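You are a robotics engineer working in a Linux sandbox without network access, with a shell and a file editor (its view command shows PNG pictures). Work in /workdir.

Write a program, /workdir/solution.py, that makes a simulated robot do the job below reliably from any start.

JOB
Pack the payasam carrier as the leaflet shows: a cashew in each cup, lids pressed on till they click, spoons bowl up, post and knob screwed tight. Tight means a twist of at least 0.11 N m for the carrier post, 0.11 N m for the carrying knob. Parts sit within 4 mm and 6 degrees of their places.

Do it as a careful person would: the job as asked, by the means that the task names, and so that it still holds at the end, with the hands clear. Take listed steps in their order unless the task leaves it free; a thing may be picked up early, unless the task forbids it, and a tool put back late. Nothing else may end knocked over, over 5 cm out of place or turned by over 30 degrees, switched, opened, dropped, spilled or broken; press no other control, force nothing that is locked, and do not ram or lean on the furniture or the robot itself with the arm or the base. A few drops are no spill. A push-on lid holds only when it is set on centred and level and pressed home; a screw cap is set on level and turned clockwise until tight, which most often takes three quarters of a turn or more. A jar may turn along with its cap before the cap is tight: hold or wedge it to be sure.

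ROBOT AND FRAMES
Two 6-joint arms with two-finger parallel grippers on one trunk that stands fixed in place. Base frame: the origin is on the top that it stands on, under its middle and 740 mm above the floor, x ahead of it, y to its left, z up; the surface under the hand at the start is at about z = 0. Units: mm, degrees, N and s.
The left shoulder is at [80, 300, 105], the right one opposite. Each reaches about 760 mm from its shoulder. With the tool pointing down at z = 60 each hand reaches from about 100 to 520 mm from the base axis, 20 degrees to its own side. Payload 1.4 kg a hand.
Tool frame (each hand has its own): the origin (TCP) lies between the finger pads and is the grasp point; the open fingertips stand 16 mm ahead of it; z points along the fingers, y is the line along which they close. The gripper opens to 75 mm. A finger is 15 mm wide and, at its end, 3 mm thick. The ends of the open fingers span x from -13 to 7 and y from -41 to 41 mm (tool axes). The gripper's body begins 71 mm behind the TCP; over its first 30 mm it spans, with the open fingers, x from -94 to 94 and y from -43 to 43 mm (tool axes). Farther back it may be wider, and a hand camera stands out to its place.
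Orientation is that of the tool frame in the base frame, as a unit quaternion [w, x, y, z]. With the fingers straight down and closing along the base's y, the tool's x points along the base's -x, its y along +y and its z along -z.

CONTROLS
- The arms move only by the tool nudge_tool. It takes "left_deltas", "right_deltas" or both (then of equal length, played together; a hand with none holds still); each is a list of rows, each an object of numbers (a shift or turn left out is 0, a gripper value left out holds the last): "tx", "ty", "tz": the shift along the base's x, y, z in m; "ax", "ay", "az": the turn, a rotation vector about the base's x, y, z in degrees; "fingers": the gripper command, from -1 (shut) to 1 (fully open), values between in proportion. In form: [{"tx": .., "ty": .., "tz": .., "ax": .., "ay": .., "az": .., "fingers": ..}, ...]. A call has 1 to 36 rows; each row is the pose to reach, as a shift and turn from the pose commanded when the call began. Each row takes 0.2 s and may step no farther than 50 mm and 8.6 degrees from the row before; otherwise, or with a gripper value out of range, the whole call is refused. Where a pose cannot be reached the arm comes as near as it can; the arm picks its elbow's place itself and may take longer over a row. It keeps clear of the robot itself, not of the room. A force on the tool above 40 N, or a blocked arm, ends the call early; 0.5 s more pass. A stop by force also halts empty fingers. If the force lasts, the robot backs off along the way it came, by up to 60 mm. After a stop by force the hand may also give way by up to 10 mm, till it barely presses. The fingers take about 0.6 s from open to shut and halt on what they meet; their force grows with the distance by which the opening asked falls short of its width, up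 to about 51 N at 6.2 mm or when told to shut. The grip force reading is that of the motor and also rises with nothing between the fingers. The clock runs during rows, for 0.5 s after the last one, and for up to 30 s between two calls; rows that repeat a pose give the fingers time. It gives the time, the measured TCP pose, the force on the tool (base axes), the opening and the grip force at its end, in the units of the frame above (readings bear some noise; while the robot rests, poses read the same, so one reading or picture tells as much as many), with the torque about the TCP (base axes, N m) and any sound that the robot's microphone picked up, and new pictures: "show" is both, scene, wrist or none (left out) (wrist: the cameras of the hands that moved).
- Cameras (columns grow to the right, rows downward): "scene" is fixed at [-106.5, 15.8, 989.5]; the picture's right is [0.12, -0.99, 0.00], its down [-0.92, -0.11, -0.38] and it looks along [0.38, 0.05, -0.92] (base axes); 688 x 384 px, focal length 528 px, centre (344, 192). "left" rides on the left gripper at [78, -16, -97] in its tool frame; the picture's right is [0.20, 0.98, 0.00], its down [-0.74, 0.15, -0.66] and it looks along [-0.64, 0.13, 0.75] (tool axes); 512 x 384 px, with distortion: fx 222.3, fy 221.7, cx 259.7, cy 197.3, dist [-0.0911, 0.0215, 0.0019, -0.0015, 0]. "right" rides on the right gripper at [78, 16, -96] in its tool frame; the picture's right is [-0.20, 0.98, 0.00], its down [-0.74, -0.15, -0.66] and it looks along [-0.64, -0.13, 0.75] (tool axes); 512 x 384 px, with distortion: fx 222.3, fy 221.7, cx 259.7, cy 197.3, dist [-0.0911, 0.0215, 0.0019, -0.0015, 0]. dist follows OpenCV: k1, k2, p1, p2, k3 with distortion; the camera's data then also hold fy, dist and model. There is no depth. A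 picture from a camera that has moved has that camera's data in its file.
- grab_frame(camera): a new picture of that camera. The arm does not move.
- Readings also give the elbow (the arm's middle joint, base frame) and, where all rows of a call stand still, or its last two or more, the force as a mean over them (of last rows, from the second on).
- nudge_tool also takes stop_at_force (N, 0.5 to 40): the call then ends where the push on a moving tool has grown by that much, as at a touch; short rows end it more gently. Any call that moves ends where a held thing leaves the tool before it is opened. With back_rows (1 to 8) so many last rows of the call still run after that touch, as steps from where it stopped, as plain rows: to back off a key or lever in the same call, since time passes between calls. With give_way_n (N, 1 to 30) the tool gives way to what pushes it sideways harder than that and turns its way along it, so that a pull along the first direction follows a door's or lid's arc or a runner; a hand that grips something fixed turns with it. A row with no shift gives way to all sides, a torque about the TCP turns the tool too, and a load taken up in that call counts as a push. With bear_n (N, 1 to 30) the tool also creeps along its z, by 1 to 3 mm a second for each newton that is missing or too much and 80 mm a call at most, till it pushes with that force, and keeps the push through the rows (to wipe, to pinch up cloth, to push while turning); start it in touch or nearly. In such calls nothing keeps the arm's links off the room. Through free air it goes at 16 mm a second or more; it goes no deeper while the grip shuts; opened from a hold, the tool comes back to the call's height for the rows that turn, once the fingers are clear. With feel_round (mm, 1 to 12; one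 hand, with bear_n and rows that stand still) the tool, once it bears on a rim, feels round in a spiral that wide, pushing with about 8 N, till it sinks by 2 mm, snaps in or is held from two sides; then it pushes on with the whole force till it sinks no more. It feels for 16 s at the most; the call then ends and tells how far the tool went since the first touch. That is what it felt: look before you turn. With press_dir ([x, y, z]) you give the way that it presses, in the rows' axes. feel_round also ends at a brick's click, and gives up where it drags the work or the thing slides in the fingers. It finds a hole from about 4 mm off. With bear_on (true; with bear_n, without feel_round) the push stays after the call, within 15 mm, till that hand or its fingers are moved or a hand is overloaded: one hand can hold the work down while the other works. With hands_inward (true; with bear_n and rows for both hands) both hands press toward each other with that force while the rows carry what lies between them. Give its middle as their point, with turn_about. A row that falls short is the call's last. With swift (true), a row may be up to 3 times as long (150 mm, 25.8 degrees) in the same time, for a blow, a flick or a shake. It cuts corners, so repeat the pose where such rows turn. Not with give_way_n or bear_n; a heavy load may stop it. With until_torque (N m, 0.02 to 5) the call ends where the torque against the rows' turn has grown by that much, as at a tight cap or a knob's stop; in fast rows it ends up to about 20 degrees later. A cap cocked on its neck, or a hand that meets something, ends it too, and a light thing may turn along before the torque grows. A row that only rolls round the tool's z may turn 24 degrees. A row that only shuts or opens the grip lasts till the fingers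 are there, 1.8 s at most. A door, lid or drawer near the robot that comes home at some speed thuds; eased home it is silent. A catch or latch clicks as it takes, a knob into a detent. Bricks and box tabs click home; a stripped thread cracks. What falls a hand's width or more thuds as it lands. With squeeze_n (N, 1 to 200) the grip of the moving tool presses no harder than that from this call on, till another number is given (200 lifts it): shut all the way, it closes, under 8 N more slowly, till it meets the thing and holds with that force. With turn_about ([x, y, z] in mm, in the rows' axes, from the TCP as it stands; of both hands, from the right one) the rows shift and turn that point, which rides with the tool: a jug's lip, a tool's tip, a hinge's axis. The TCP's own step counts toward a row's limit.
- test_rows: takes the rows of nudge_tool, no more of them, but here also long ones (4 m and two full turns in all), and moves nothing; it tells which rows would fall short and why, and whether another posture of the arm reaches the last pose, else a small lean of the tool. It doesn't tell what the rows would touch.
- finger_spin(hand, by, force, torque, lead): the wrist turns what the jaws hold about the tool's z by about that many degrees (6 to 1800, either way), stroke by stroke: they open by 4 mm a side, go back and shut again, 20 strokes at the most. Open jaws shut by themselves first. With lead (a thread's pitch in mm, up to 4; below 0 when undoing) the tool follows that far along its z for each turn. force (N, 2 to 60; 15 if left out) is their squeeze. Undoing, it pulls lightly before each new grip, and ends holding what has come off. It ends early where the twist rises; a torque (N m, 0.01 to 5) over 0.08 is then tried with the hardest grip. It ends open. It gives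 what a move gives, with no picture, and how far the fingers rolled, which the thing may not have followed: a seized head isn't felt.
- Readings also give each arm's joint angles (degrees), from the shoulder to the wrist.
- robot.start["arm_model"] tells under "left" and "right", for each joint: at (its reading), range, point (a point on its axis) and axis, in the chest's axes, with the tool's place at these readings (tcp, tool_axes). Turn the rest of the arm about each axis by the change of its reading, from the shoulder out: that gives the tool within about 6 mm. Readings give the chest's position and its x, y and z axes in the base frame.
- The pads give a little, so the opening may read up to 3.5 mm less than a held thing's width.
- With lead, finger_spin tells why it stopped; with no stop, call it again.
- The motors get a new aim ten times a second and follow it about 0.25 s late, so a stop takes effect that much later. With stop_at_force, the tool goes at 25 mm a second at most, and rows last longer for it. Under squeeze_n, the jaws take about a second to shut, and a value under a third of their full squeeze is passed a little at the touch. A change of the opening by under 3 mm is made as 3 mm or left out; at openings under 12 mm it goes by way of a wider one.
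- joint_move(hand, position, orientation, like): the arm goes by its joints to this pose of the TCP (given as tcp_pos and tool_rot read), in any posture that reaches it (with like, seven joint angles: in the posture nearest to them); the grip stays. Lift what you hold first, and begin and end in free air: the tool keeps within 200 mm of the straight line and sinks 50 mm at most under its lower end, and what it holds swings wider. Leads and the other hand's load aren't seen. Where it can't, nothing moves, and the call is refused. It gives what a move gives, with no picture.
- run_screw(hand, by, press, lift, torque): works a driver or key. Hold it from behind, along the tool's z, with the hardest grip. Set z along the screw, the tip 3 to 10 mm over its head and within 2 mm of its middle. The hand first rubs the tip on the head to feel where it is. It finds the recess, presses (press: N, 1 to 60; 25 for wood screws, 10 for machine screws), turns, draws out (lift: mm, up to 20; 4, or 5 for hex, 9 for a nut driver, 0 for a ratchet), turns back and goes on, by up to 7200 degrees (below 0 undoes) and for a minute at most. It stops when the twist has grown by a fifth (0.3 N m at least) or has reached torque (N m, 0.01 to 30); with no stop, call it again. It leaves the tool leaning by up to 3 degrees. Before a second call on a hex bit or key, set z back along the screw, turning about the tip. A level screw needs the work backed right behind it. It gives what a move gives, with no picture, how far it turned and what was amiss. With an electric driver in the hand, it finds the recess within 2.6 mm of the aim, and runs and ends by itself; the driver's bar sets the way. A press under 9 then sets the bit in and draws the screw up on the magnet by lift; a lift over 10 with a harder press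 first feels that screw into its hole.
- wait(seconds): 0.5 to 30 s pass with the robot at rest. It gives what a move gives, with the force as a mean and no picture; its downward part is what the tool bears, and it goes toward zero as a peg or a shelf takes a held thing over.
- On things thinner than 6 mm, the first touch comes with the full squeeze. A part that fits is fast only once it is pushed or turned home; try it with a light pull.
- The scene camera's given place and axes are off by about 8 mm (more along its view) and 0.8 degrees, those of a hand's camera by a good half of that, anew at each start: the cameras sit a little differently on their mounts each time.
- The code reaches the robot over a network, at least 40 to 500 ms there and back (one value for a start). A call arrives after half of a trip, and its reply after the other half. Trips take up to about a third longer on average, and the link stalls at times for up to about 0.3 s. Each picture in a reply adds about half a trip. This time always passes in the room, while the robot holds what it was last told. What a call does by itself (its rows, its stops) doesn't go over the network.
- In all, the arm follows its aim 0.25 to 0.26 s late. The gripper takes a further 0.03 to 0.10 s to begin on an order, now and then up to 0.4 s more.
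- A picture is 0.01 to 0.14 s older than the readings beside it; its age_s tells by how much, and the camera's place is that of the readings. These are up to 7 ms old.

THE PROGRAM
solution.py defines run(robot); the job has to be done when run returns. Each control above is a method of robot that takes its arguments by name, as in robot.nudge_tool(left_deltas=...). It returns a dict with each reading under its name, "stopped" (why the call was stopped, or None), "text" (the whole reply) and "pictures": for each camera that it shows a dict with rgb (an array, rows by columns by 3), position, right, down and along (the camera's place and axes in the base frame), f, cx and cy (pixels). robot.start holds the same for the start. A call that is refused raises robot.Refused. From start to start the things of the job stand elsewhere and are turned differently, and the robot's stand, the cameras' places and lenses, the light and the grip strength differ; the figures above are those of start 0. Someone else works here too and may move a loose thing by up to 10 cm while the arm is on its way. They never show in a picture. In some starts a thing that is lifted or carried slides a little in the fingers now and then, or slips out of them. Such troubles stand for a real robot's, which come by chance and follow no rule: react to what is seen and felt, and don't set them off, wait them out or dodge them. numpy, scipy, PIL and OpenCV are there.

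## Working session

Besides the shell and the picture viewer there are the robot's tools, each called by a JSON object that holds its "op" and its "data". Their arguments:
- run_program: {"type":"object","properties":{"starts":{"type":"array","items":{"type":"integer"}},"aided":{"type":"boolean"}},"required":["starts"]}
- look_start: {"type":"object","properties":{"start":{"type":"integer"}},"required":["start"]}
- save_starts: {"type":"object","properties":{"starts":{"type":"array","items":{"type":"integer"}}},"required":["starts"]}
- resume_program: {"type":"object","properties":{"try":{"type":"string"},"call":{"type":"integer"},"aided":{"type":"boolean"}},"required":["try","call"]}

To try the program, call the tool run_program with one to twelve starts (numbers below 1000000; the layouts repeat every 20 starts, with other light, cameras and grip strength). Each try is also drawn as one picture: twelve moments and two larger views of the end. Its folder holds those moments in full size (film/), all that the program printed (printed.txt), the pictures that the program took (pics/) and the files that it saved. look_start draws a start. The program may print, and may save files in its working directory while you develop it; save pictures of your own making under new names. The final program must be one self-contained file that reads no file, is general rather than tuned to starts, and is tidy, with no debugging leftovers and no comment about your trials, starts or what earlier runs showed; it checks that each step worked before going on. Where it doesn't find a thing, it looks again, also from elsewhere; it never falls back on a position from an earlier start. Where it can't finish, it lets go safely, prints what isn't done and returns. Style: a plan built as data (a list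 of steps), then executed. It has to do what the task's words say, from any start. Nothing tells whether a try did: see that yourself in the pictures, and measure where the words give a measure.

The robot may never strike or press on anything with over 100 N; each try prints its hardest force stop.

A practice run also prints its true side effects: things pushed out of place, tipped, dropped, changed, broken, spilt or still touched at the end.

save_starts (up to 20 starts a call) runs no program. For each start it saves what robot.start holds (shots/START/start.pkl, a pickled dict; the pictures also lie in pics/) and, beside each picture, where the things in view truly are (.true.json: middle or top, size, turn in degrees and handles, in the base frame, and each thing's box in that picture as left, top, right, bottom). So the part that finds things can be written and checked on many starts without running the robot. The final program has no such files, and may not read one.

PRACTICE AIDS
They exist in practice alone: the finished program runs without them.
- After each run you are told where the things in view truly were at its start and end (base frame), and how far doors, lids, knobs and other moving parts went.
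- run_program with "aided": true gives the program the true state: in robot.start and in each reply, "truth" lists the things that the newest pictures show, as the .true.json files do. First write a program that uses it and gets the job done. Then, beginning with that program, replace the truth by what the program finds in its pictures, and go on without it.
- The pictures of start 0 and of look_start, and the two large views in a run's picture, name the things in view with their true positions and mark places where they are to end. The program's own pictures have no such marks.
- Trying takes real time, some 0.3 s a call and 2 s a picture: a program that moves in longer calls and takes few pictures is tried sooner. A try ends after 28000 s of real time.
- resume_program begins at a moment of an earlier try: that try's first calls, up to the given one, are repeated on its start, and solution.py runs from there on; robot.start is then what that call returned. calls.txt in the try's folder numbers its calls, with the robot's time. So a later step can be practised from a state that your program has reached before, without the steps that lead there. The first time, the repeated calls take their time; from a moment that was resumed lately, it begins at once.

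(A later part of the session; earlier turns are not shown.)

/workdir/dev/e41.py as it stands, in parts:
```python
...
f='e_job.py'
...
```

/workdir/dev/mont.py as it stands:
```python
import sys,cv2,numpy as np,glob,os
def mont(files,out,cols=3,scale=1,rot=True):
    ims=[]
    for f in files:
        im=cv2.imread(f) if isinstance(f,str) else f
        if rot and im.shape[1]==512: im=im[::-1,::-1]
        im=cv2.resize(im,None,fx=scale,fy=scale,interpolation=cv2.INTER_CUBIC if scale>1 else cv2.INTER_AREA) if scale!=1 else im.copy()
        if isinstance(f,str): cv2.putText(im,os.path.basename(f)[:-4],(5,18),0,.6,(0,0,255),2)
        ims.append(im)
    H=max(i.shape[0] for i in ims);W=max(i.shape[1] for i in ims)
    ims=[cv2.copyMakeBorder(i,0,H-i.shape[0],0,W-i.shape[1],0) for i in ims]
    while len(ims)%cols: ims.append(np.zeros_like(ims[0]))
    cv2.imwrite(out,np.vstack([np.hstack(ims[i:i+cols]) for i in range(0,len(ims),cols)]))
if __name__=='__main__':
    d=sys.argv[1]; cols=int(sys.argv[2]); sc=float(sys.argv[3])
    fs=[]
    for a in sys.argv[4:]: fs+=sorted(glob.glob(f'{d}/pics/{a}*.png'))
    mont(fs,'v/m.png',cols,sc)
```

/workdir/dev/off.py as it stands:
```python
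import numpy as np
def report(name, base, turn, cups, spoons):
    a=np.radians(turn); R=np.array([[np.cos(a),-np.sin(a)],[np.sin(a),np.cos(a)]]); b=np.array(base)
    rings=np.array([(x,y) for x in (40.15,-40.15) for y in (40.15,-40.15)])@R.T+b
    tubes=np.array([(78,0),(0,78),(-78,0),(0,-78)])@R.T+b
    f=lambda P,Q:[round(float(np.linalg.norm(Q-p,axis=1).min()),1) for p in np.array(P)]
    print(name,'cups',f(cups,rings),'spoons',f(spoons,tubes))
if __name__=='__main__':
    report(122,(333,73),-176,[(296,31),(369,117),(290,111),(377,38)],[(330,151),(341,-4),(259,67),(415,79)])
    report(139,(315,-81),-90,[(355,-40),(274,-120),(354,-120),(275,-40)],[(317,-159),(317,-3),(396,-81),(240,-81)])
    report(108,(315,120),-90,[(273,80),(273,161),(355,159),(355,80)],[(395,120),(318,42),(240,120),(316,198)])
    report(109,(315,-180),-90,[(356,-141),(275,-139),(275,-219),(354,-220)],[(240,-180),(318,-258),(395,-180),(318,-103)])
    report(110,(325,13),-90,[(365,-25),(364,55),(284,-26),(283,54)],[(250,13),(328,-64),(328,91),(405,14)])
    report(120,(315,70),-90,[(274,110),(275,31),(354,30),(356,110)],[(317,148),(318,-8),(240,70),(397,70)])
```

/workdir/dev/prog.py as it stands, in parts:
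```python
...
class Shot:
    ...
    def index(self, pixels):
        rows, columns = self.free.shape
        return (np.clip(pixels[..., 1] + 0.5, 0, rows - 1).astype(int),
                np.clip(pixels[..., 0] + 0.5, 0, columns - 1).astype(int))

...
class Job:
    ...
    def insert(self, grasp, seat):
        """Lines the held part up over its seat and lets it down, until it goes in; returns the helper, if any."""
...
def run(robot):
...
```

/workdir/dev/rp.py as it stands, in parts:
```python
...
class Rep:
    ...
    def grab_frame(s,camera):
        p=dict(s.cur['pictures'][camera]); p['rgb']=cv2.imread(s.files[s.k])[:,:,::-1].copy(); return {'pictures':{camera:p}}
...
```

```bash
cd /workdir && python3 - <<'E'
import sys; sys.path.insert(0,'dev')
from off import report
report(112,(315,20),-90,[(274,60),(274,-20),(355,61),(355,-20)],[(318,-58),(240,20),(318,98),(396,20)])
report(113,(315,20),-90,[(356,61),(273,-20),(275,61),(355,-20)],[(318,-58),(240,20),(317,98),(395,20)])
report(115,(315,70),-90,[(274,31),(274,111),(356,111),(355,29)],[(317,148),(239,70),(318,-9),(396,69)])
report(116,(273,24),-88,[(235,-16),(312,66),(232,64),(315,-14)],[(198,22),(279,-54),(272,103),(354,27)])
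report(118,(327,121),-91,[(369,161),(287,163),(286,83),(367,80)],[(407,120),(331,199),(328,44),(253,123)])
report(123,(265,20),-90,[(305,61),(225,-20),(304,-20),(224,60)],[(189,20),(267,-58),(267,98),(345,20)])
import glob,cv2,numpy as np
from mont import mont
def pics(run): return sorted((f for f in glob.glob(f'runs/{run}/pics/*.png') if '/000_' not in f),key=lambda f:int(f.split('/')[-1].split('_')[0]))
def tag(f,run):
    im=cv2.imread(f)[::-1,::-1].copy(); cv2.putText(im,run[4:]+' '+f.split('/')[-1][:-4],(5,18),0,.6,(0,0,255),2); return im
runs=[f'052_start{s}' for s in (112,113,115,116,118,123)]
mont([tag(pics(r)[-1],r) for r in runs],'v/last.png',3,0.85,False)
# the cashew steps are the longest run of pictures by the left hand alone after the post; show its last pictures
runs=[f'051_start{s}' for s in (122,139,108,109,110,120)]+runs
for r in runs:
    fs=pics(r); s=''.join(f.split('_')[-1][0] for f in fs); print(r,len(s),s[70:200])
E
```

```text
112 cups [0.9, 0.9, 0.9, 0.2] spoons [3.0, 3.0, 3.0, 3.0]
113 cups [1.2, 1.9, 0.9, 0.2] spoons [3.0, 3.0, 2.0, 2.0]
115 cups [1.4, 1.2, 1.2, 0.9] spoons [2.0, 2.0, 3.2, 3.2]
116 cups [1.7, 0.5, 1.4, 0.9] spoons [3.0, 3.3, 2.0, 3.1]
118 cups [1.3, 1.3, 1.5, 0.6] spoons [2.0, 2.6, 2.6, 4.0]
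123 cups [0.9, 0.2, 1.2, 0.9] spoons [2.0, 2.0, 2.0, 2.0]
051_start122 362 lllrlrlrlrlllllllrlrlrlrlllllllrlrlrlrlllllllrlrlrlrlllllllllllllllllllllllllllllllllllllllrlrlrlrllrrrrrrlrlrlrlrlrlrrrrrrlrlrlrl
051_start139 357 rrrlrlrlrlrllllllrlrlrlllllllrlrlrlrlllllllrlrlrlllllllllllllllllllllllllllllllllllrrrrrrlrlrlrlrlrrrrrrrrlrlrlrlrlrrrrrrrrlrlrlrr
051_start108 370 llllrlrlrlrlllllllrlrlrlrlllllllrlrlrlrlllllllrlrlrlrlllllllllllllllllllllllllllllllllllllllrlrlrlrllrrrrrrlrlrlrlllllllrlrlrllrrr
051_start109 361 llrrrrrrlrlrlrlrrrrrrrlrlrlrlrllllllrlrlrlrrrrrrlrlrlrlrrrrrrrrrrrrrrrrrllllllllrrrrrrrrrrrrrrlrlrlrlrrrrrrrrlrlrlrrrrrrrrlrlrlrlr
051_start110 383 lllrlrlrlrlllllllrlrlrlrllllllllllrlrlrlrlllllllrlrlrlrlllllllllllllllllllllllllllllllllrrrrrrlrlrlrlrlrlrlllllllrlrlrlrrrrrrrlrlr
051_start120 391 lllllllrlrlrlrlllllllrlrlrlrlllllllrlrlrlrlllllllrlrlrlllllllllllllllllllllllllllllllllllllllrlrlrllllllllrlrlrllrrrrrrlrlrlrlrrrr
052_start112 376 lllllllrlrlrlrlllllllrlrlrlrlllllllrlrlrlrlllllllrlrlrlrlllllllllllllllllllllllllllllllllrrrrrrlrlrlrlrlrlrrrrrrlrlrlrrllllllrlrlr
052_start113 380 lllllrlrlrlrlllllllrlrlrlllllllrlrlrlrlllllllrlrlrlrllllllllllllllllllllllllllllllllrrrrrrlrlrlrlllllllrlrlrlrlrlrlrrrrrrrlrlrlrlr
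052_start115 372 lllllllrlrlrlrlllllllrlrlrlllllllrlrlrlrlllllllrlrlrlrlllllllllllllllllllllllllllllllllllllllllllllrlrlrlrllrrrrrrlrlrlrlrlrrrrrrl
052_start116 389 lllrlrlrlrlllllllrlrlrlrlllllllrlrlrlrlllllllrlrlrlrlllllllllllllllllllllllllllllllllllllllllllllllllllllllllrlrlrlrllrrrrrrlrlrlr
052_start118 349 lllrlrlrlrlllllllrlrlrlrlllllllrlrlrlrlllllllrlrlrlrlllllllllllllllllllllllllllllllllllllllllrlrlrlrllrrrrrrlrlrlrlllllllrlrlrllrr
052_start123 409 rrrlrlrlrlrllllllrlrlrlrlllllllrlrlrlrlllllllrlrlrlrllllllllllllllllllllllllllllllllllrrrrrrlrlrlrlrlrlrlllllllrlrlrlrlrrrrrrrlrlr
```

View /workdir/v/last.png

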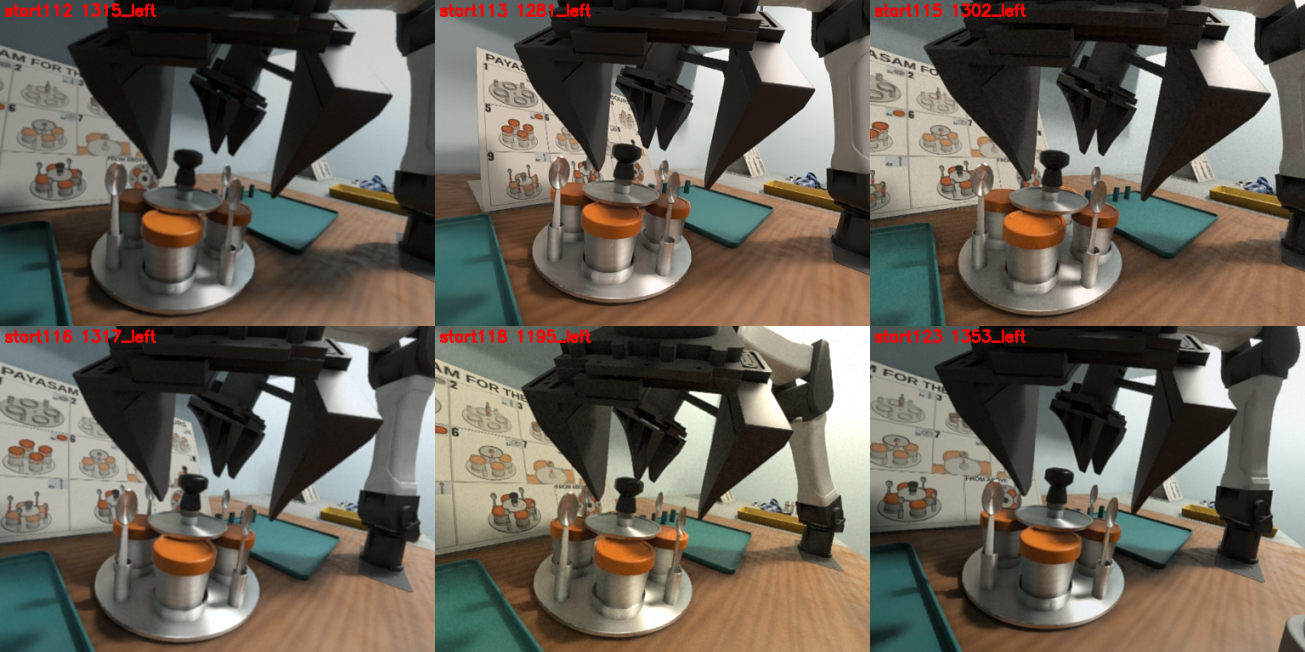

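```bash
cd /workdir && cat > dev/nuts.py <<'E'
"""the picture after the fourth cashew, for each run"""
import sys,glob,cv2,re,numpy as np
sys.path.insert(0,'dev'); from mont import mont
out=[]
for run in sys.argv[1:]:
    fs=sorted((f for f in glob.glob(f'runs/{run}/pics/*.png') if '/000_' not in f),key=lambda f:int(f.split('/')[-1].split('_')[0]))
    s=''.join(f.split('_')[-1][0] for f in fs)
    m=[m for m in re.finditer('l{20,}|r{14,}',s) if 110<m.end()<220][-1]
    k=m.end()-1 if s[m.end():m.end()+4] in ('rrrr','llll') else m.end()-7
    if '109' in run: k=70+s[70:].index('llllllllrrrrrr')+7
    im=cv2.imread(fs[k])[::-1,::-1][84:,66:446].copy(); cv2.putText(im,run[4:]+' '+fs[k].split('/')[-1][:-4],(5,18),0,.6,(0,0,255),2); out.append(im)
mont(out,'v/m.png',4,1,False)
E
python3 dev/nuts.py 051_start{122,139,108,109,110,120} 052_start{112,113,115,116,118,123}; for s in 051_start122 051_start120 052_start118; do tail -2 runs/$s/calls.txt; grep grab_frame runs/$s/calls.txt | tail -1; done
```

```text
1188 1823.0 s nudge_tool
1189 1827.5 s nudge_tool
1182 1813.3 s grab_frame
1327 1852.8 s nudge_tool
1328 1857.2 s nudge_tool
1320 1842.4 s grab_frame
1140 1848.4 s nudge_tool
1141 1853.4 s nudge_tool
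1133 1835.1 s grab_frame
```

View /workdir/v/m.png

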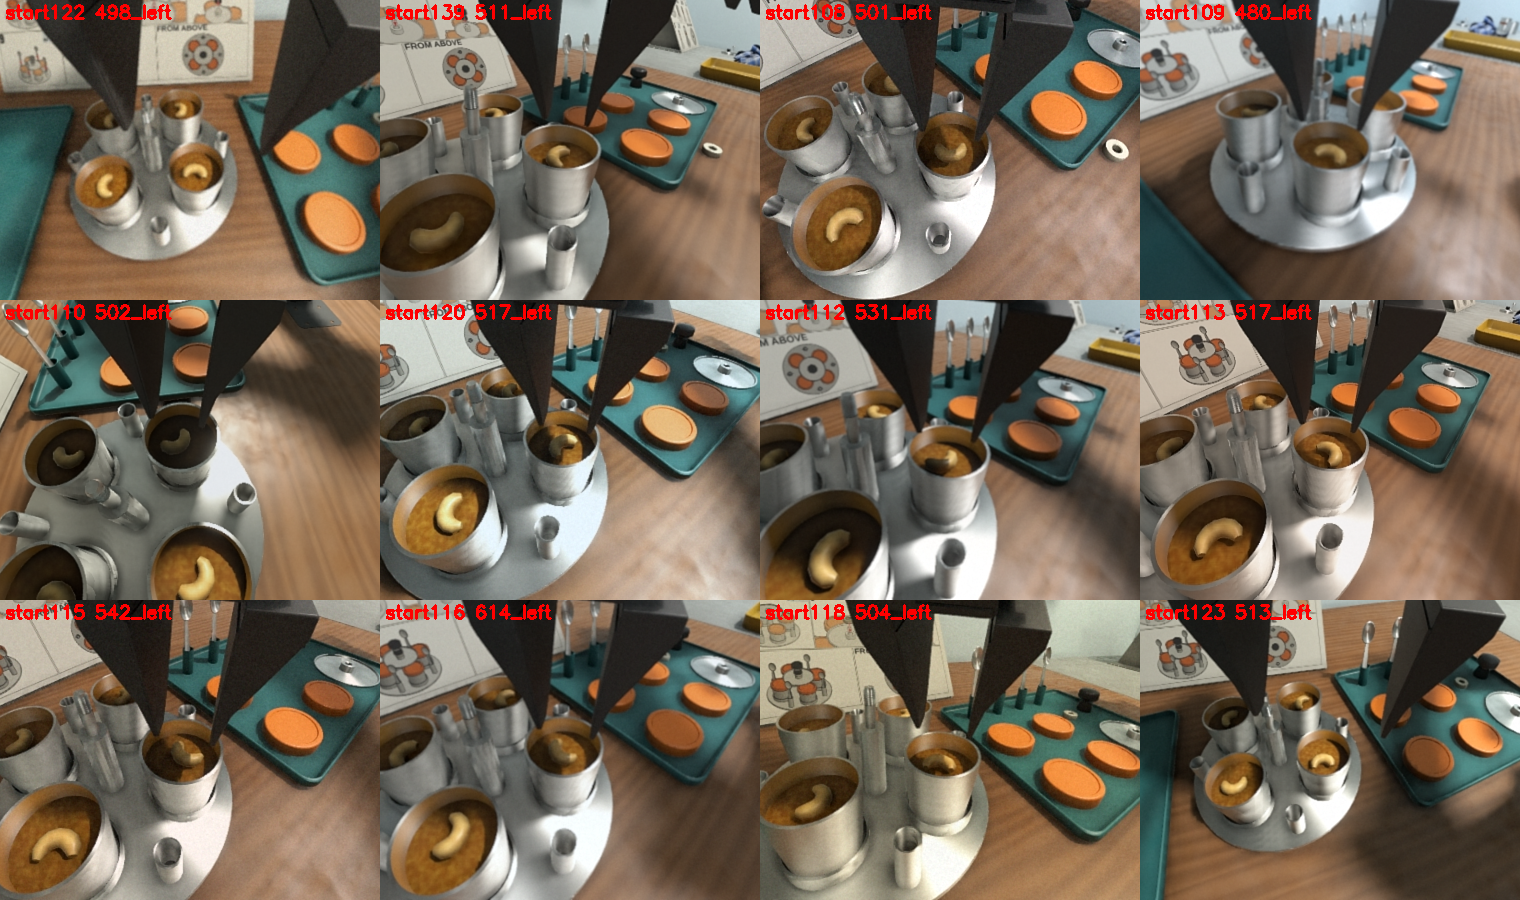

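```bash
cd /workdir && python3 - <<'E'
import sys,glob,cv2
sys.path.insert(0,'dev'); from mont import mont
out=[]
for run,n,offs in (('051_start109',480,(-17,-10,-8,6)),('052_start118',504,(-24,-22,-15,6))):
    fs=sorted((f for f in glob.glob(f'runs/{run}/pics/*.png') if '/000_' not in f),key=lambda f:int(f.split('/')[-1].split('_')[0]))
    k=[i for i,f in enumerate(fs) if f.split('/')[-1].startswith(f'{n}_')][0]
    for o in offs:
        im=cv2.imread(fs[k+o])[::-1,::-1][84:,66:446].copy(); cv2.putText(im,run[4:]+' '+fs[k+o].split('/')[-1][:-4],(5,18),0,.6,(0,0,255),2); out.append(im)
mont(out,'v/m.png',4,1,False)
E
cat > solution.py <<'E'
def run(robot):
    seen = {}
    for camera in ('scene', 'left', 'right'):
        for t in robot.grab_frame(camera=camera).get('truth') or []:
            seen[t['name'], tuple(t['centre'])] = t.get('tilt')
    print([(n[-6:], c, tilt) for (n, c), tilt in seen.items()])
E
```

```text
(no output)
```

View /workdir/v/m.png

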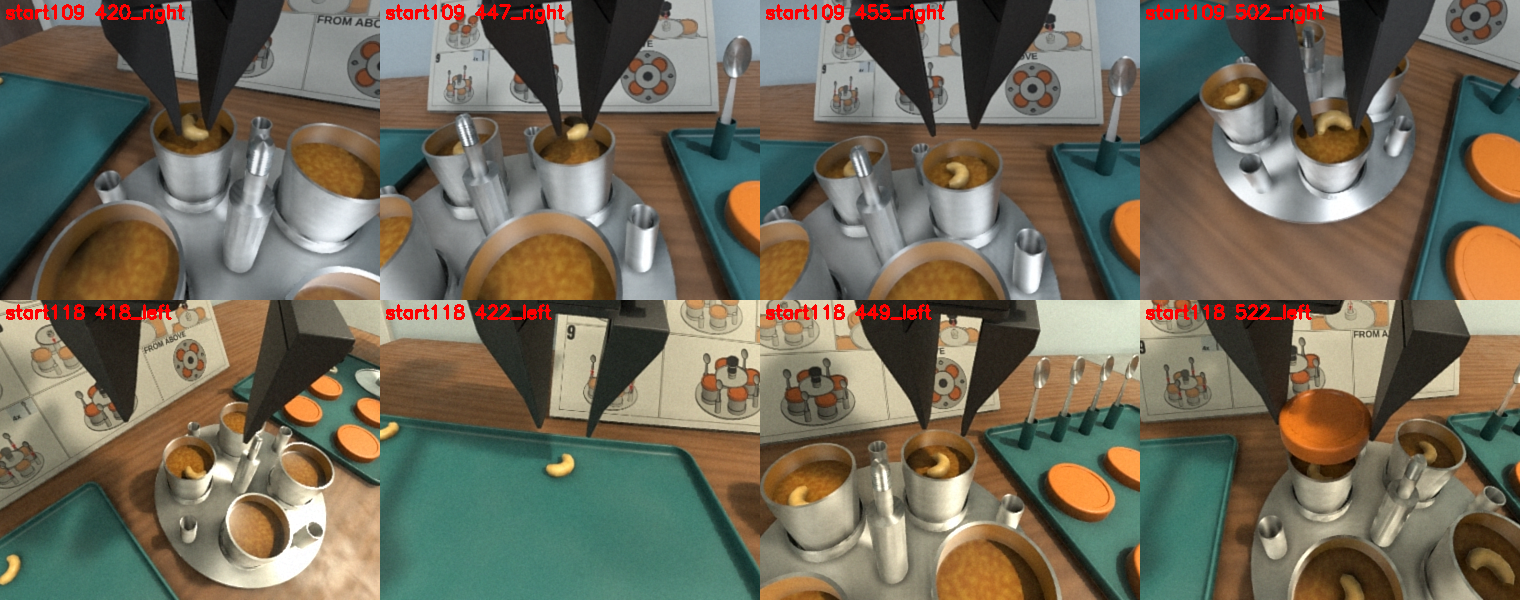

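{"op": "resume_program", "data": {"try": "051_start120", "call": 1328, "aided": true}}

```text
start 120: the program ran to its end; ended at 1857 s after 3 calls; force stops 0; side effects: none; picture: runs/053_start120/film.png
truly, at the start (base frame, mm): carrier base middle [315.0, 70.0, 22.0], turned -90.0 degrees; fried cashew middle [232.0, 426.0, 9.0], turned 93.0 degrees; payasam spoon middle [414.0, -90.0, 56.0], turned -90.0 degrees; payasam cup middle [231.0, 319.0, 32.0], turned 126.0 degrees; fried cashew middle [300.0, 354.0, 9.0], turned -56.0 degrees; payasam spoon middle [414.0, -140.0, 56.0], turned -90.0 degrees; payasam cup middle [406.0, 261.0, 32.0], turned -168.0 degrees; fried cashew middle [306.0, 434.0, 9.0], turned 56.0 degrees; payasam spoon middle [414.0, -190.0, 56.0], turned -90.0 degrees; payasam cup middle [364.0, 337.0, 32.0], turned 93.0 degrees; fried cashew middle [313.0, 249.0, 9.0], turned 26.0 degrees; payasam spoon middle [414.0, -240.0, 56.0], turned -90.0 degrees; keeper plate middle [265.0, -283.0, 10.0], turned 90.0 degrees; thick washer middle [368.0, -262.0, 8.0], turned -164.0 degrees; cup lid middle [253.0, -95.0, 10.0], turned 90.0 degrees; cup lid middle [253.0, -180.0, 10.0], turned 90.0 degrees
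truly, at the end (base frame, mm): carrier base middle [315.0, 70.0, 22.0], turned -90.0 degrees; payasam cup middle [274.0, 110.0, 35.0], turned -172.0 degrees; payasam spoon middle [317.0, 148.0, 59.0], turned -91.0 degrees; payasam cup middle [275.0, 31.0, 35.0], turned 3.0 degrees; payasam spoon middle [318.0, -8.0, 59.0], turned -91.0 degrees; payasam spoon middle [240.0, 70.0, 59.0], turned -90.0 degrees; payasam cup middle [356.0, 110.0, 35.0], turned 73.0 degrees; payasam spoon middle [397.0, 70.0, 59.0], turned -90.0 degrees; keeper plate middle [315.0, 70.0, 74.0], turned 101.0 degrees; cup lid middle [354.0, 30.0, 60.0], turned 89.0 degrees; cup lid middle [356.0, 110.0, 60.0], turned 91.0 degrees; cup lid middle [275.0, 31.0, 60.0], turned 142.0 degrees; cup lid middle [274.0, 110.0, 60.0], turned 120.0 degrees; carrying knob middle [315.0, 70.0, 108.0], turned 139.0 degrees; teal tray middle [314.0, 340.0, 6.0], turned -87.0 degrees; teal tray middle [325.0, -195.0, 20.0], turned -90.0 degrees
[('r base', (315.0, 70.0, 22.0), 0), ('am cup', (274.0, 110.0, 35.0), 0), (' spoon', (317.0, 148.0, 59.0), 0), ('am cup', (275.0, 31.0, 35.0), 0), ('cashew', (274.0, 31.0, 52.0), 0), (' spoon', (318.0, -8.0, 59.0), 2), ('am cup', (354.0, 30.0, 35.0), 0), ('cashew', (352.0, 108.0, 52.0), 0), (' spoon', (240.0, 70.0, 59.0), 1), ('am cup', (356.0, 110.0, 35.0), 0), ('cashew', (351.0, 30.0, 52.0), 0), (' spoon', (397.0, 70.0, 59.0), 4), (' plate', (315.0, 70.0, 74.0), 0), ('washer', (315.0, 70.0, 84.0), 0), ('up lid', (354.0, 30.0, 60.0), 0), ('up lid', (356.0, 110.0, 60.0), 0), ('up lid', (275.0, 31.0, 60.0), 0), ('up lid', (274.0, 110.0, 60.0), 0), ('r post', (315.0, 70.0, 53.0), 0), ('g knob', (315.0, 70.0, 108.0), 0), ('l tray', (314.0, 340.0, 6.0), 0), ('l tray', (325.0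, -195.0, 20.0), 0)]
```

{"op": "resume_program", "data": {"try": "052_start118", "call": 1141, "aided": true}}

```text
start 118: the program ran to its end; ended at 1854 s after 3 calls; force stops 0; side effects: none; picture: runs/054_start118/film.png
truly, at the start (base frame, mm): carrier base middle [328.0, 121.0, 22.0], turned -91.0 degrees; payasam cup middle [290.0, 298.0, 32.0], turned -51.0 degrees; fried cashew middle [247.0, 475.0, 9.0], turned 90.0 degrees; payasam spoon middle [414.0, -40.0, 56.0], turned -90.0 degrees; payasam cup middle [262.0, 421.0, 32.0], turned 89.0 degrees; fried cashew middle [413.0, 344.0, 9.0], turned 143.0 degrees; payasam spoon middle [414.0, -90.0, 56.0], turned -90.0 degrees; payasam cup middle [375.0, 290.0, 32.0], turned 90.0 degrees; fried cashew middle [192.0, 433.0, 5.0], turned -77.0 degrees; payasam spoon middle [414.0, -140.0, 56.0], turned -90.0 degrees; payasam cup middle [389.0, 413.0, 32.0], turned -6.0 degrees; fried cashew middle [426.0, 492.0, 9.0], turned 167.0 degrees; payasam spoon middle [414.0, -190.0, 56.0], turned -90.0 degrees; keeper plate middle [265.0, -233.0, 10.0], turned 90.0 degrees; thick washer middle [350.0, -198.0, 8.0], turned 90.0 degrees; cup lid middle [253.0, -45.0, 10.0], turned 90.0 degrees
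truly, at the end (base frame, mm): carrier base middle [327.0, 121.0, 22.0], turned -91.0 degrees; payasam cup middle [369.0, 161.0, 35.0], turned -62.0 degrees; payasam spoon middle [407.0, 120.0, 59.0], turned -92.0 degrees; payasam cup middle [287.0, 163.0, 35.0], turned 28.0 degrees; payasam spoon middle [331.0, 199.0, 59.0], turned -93.0 degrees; payasam cup middle [286.0, 83.0, 35.0], turned 8.0 degrees; payasam spoon middle [328.0, 44.0, 59.0], turned -91.0 degrees; payasam spoon middle [253.0, 123.0, 59.0], turned -91.0 degrees; keeper plate middle [328.0, 121.0, 74.0], turned 126.0 degrees; cup lid middle [369.0, 161.0, 60.0], turned 110.0 degrees; cup lid middle [367.0, 80.0, 60.0], turned 99.0 degrees; cup lid middle [286.0, 83.0, 60.0], turned 110.0 degrees; cup lid middle [287.0, 163.0, 60.0], turned 149.0 degrees; carrying knob middle [327.0, 121.0, 108.0], turned 124.0 degrees; teal tray middle [325.0, 385.0, 6.0], turned -90.0 degrees; yellow tray middle [140.0, -615.0, 18.0], turned -90.0 degrees
[('r base', (327.0, 121.0, 22.0), 0), ('am cup', (369.0, 161.0, 35.0), 0), (' spoon', (407.0, 120.0, 59.0), 0), ('am cup', (287.0, 163.0, 35.0), 0), ('cashew', (365.0, 81.0, 52.0), 0), (' spoon', (331.0, 199.0, 59.0), 0), ('am cup', (286.0, 83.0, 35.0), 0), (' spoon', (328.0, 44.0, 59.0), 0), ('am cup', (367.0, 80.0, 35.0), 0), ('cashew', (286.0, 164.0, 52.0), 0), (' spoon', (253.0, 123.0, 59.0), 2), (' plate', (328.0, 121.0, 74.0), 0), ('washer', (327.0, 121.0, 84.0), 0), ('up lid', (369.0, 161.0, 60.0), 0), ('up lid', (367.0, 80.0, 60.0), 0), ('up lid', (286.0, 83.0, 60.0), 0), ('up lid', (287.0, 163.0, 60.0), 0), ('r post', (327.0, 121.0, 53.0), 0), ('g knob', (327.0, 121.0, 108.0), 0), ('l tray', (325.0, 385.0, 6.0), 0), ('w tray', (140.0, -615.0, 18.0), 0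)]
```

{"op": "resume_program", "data": {"try": "051_start122", "call": 1189, "aided": true}}

```text
start 122: the program ran to its end; ended at 1828 s after 3 calls; force stops 0; side effects: none; picture: runs/055_start122/film.png
truly, at the start (base frame, mm): carrier base middle [334.0, 74.0, 22.0], turned -175.0 degrees; payasam cup middle [233.0, 242.0, 32.0], turned 11.0 degrees; payasam spoon middle [408.0, -93.0, 56.0], turned -90.0 degrees; payasam cup middle [269.0, 353.0, 32.0], turned -98.0 degrees; fried cashew middle [350.0, 425.0, 9.0], turned 102.0 degrees; payasam spoon middle [408.0, -143.0, 56.0], turned -90.0 degrees; payasam cup middle [392.0, 252.0, 32.0], turned 66.0 degrees; fried cashew middle [316.0, 292.0, 9.0], turned -118.0 degrees; payasam spoon middle [409.0, -193.0, 56.0], turned -90.0 degrees; payasam cup middle [375.0, 330.0, 32.0], turned 90.0 degrees; fried cashew middle [424.0, 392.0, 9.0], turned -53.0 degrees; payasam spoon middle [409.0, -243.0, 56.0], turned -90.0 degrees; keeper plate middle [260.0, -287.0, 10.0], turned 90.0 degrees; thick washer middle [368.0, -256.0, 8.0], turned 154.0 degrees; cup lid middle [247.0, -99.0, 10.0], turned 90.0 degrees; cup lid middle [248.0, -184.0, 10.0], turned 90.0 degrees
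truly, at the end (base frame, mm): carrier base middle [333.0, 73.0, 22.0], turned -176.0 degrees; payasam cup middle [296.0, 31.0, 35.0], turned -65.0 degrees; payasam spoon middle [330.0, 151.0, 59.0], turned -85.0 degrees; payasam cup middle [369.0, 117.0, 35.0], turned -113.0 degrees; payasam spoon middle [341.0, -4.0, 59.0], turned -86.0 degrees; payasam cup middle [290.0, 111.0, 35.0], turned 30.0 degrees; payasam spoon middle [259.0, 67.0, 59.0], turned -85.0 degrees; payasam cup middle [377.0, 38.0, 35.0], turned 44.0 degrees; payasam spoon middle [415.0, 79.0, 59.0], turned -84.0 degrees; keeper plate middle [334.0, 74.0, 74.0], turned 141.0 degrees; cup lid middle [369.0, 117.0, 60.0], turned 105.0 degrees; cup lid middle [377.0, 38.0, 60.0], turned 115.0 degrees; cup lid middle [296.0, 31.0, 60.0], turned 106.0 degrees; cup lid middle [290.0, 111.0, 60.0], turned 114.0 degrees; carrying knob middle [333.0, 73.0, 108.0], turned 131.0 degrees; teal tray middle [325.0, 335.0, 6.0], turned -90.0 degrees
[('r base', (333.0, 73.0, 22.0), 0), ('am cup', (296.0, 31.0, 35.0), 0), (' spoon', (330.0, 151.0, 59.0), 0), ('cashew', (289.0, 112.0, 52.0), 0), (' spoon', (341.0, -4.0, 59.0), 1), ('am cup', (290.0, 111.0, 35.0), 0), ('cashew', (377.0, 39.0, 52.0), 0), (' spoon', (259.0, 67.0, 59.0), 4), ('am cup', (377.0, 38.0, 35.0), 0), ('cashew', (295.0, 33.0, 52.0), 0), (' spoon', (415.0, 79.0, 59.0), 3), (' plate', (334.0, 74.0, 74.0), 0), ('washer', (334.0, 73.0, 84.0), 0), ('up lid', (369.0, 117.0, 60.0), 0), ('up lid', (377.0, 38.0, 60.0), 0), ('up lid', (296.0, 31.0, 60.0), 0), ('am cup', (369.0, 117.0, 35.0), 0), ('up lid', (290.0, 111.0, 60.0), 0), ('r post', (333.0, 73.0, 53.0), 0), ('g knob', (333.0, 73.0, 108.0), 0), ('l tray', (325.0, 335.0, 6.0), 0)]
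```

```bash
cd /workdir && cp dev/final3.py solution.py && md5sum solution.py runs/052_start123/solution.py
```

```text
af63e19ce23d76e4a4a2a58ffeb7d9a8  solution.py
af63e19ce23d76e4a4a2a58ffeb7d9a8  runs/052_start123/solution.py
```

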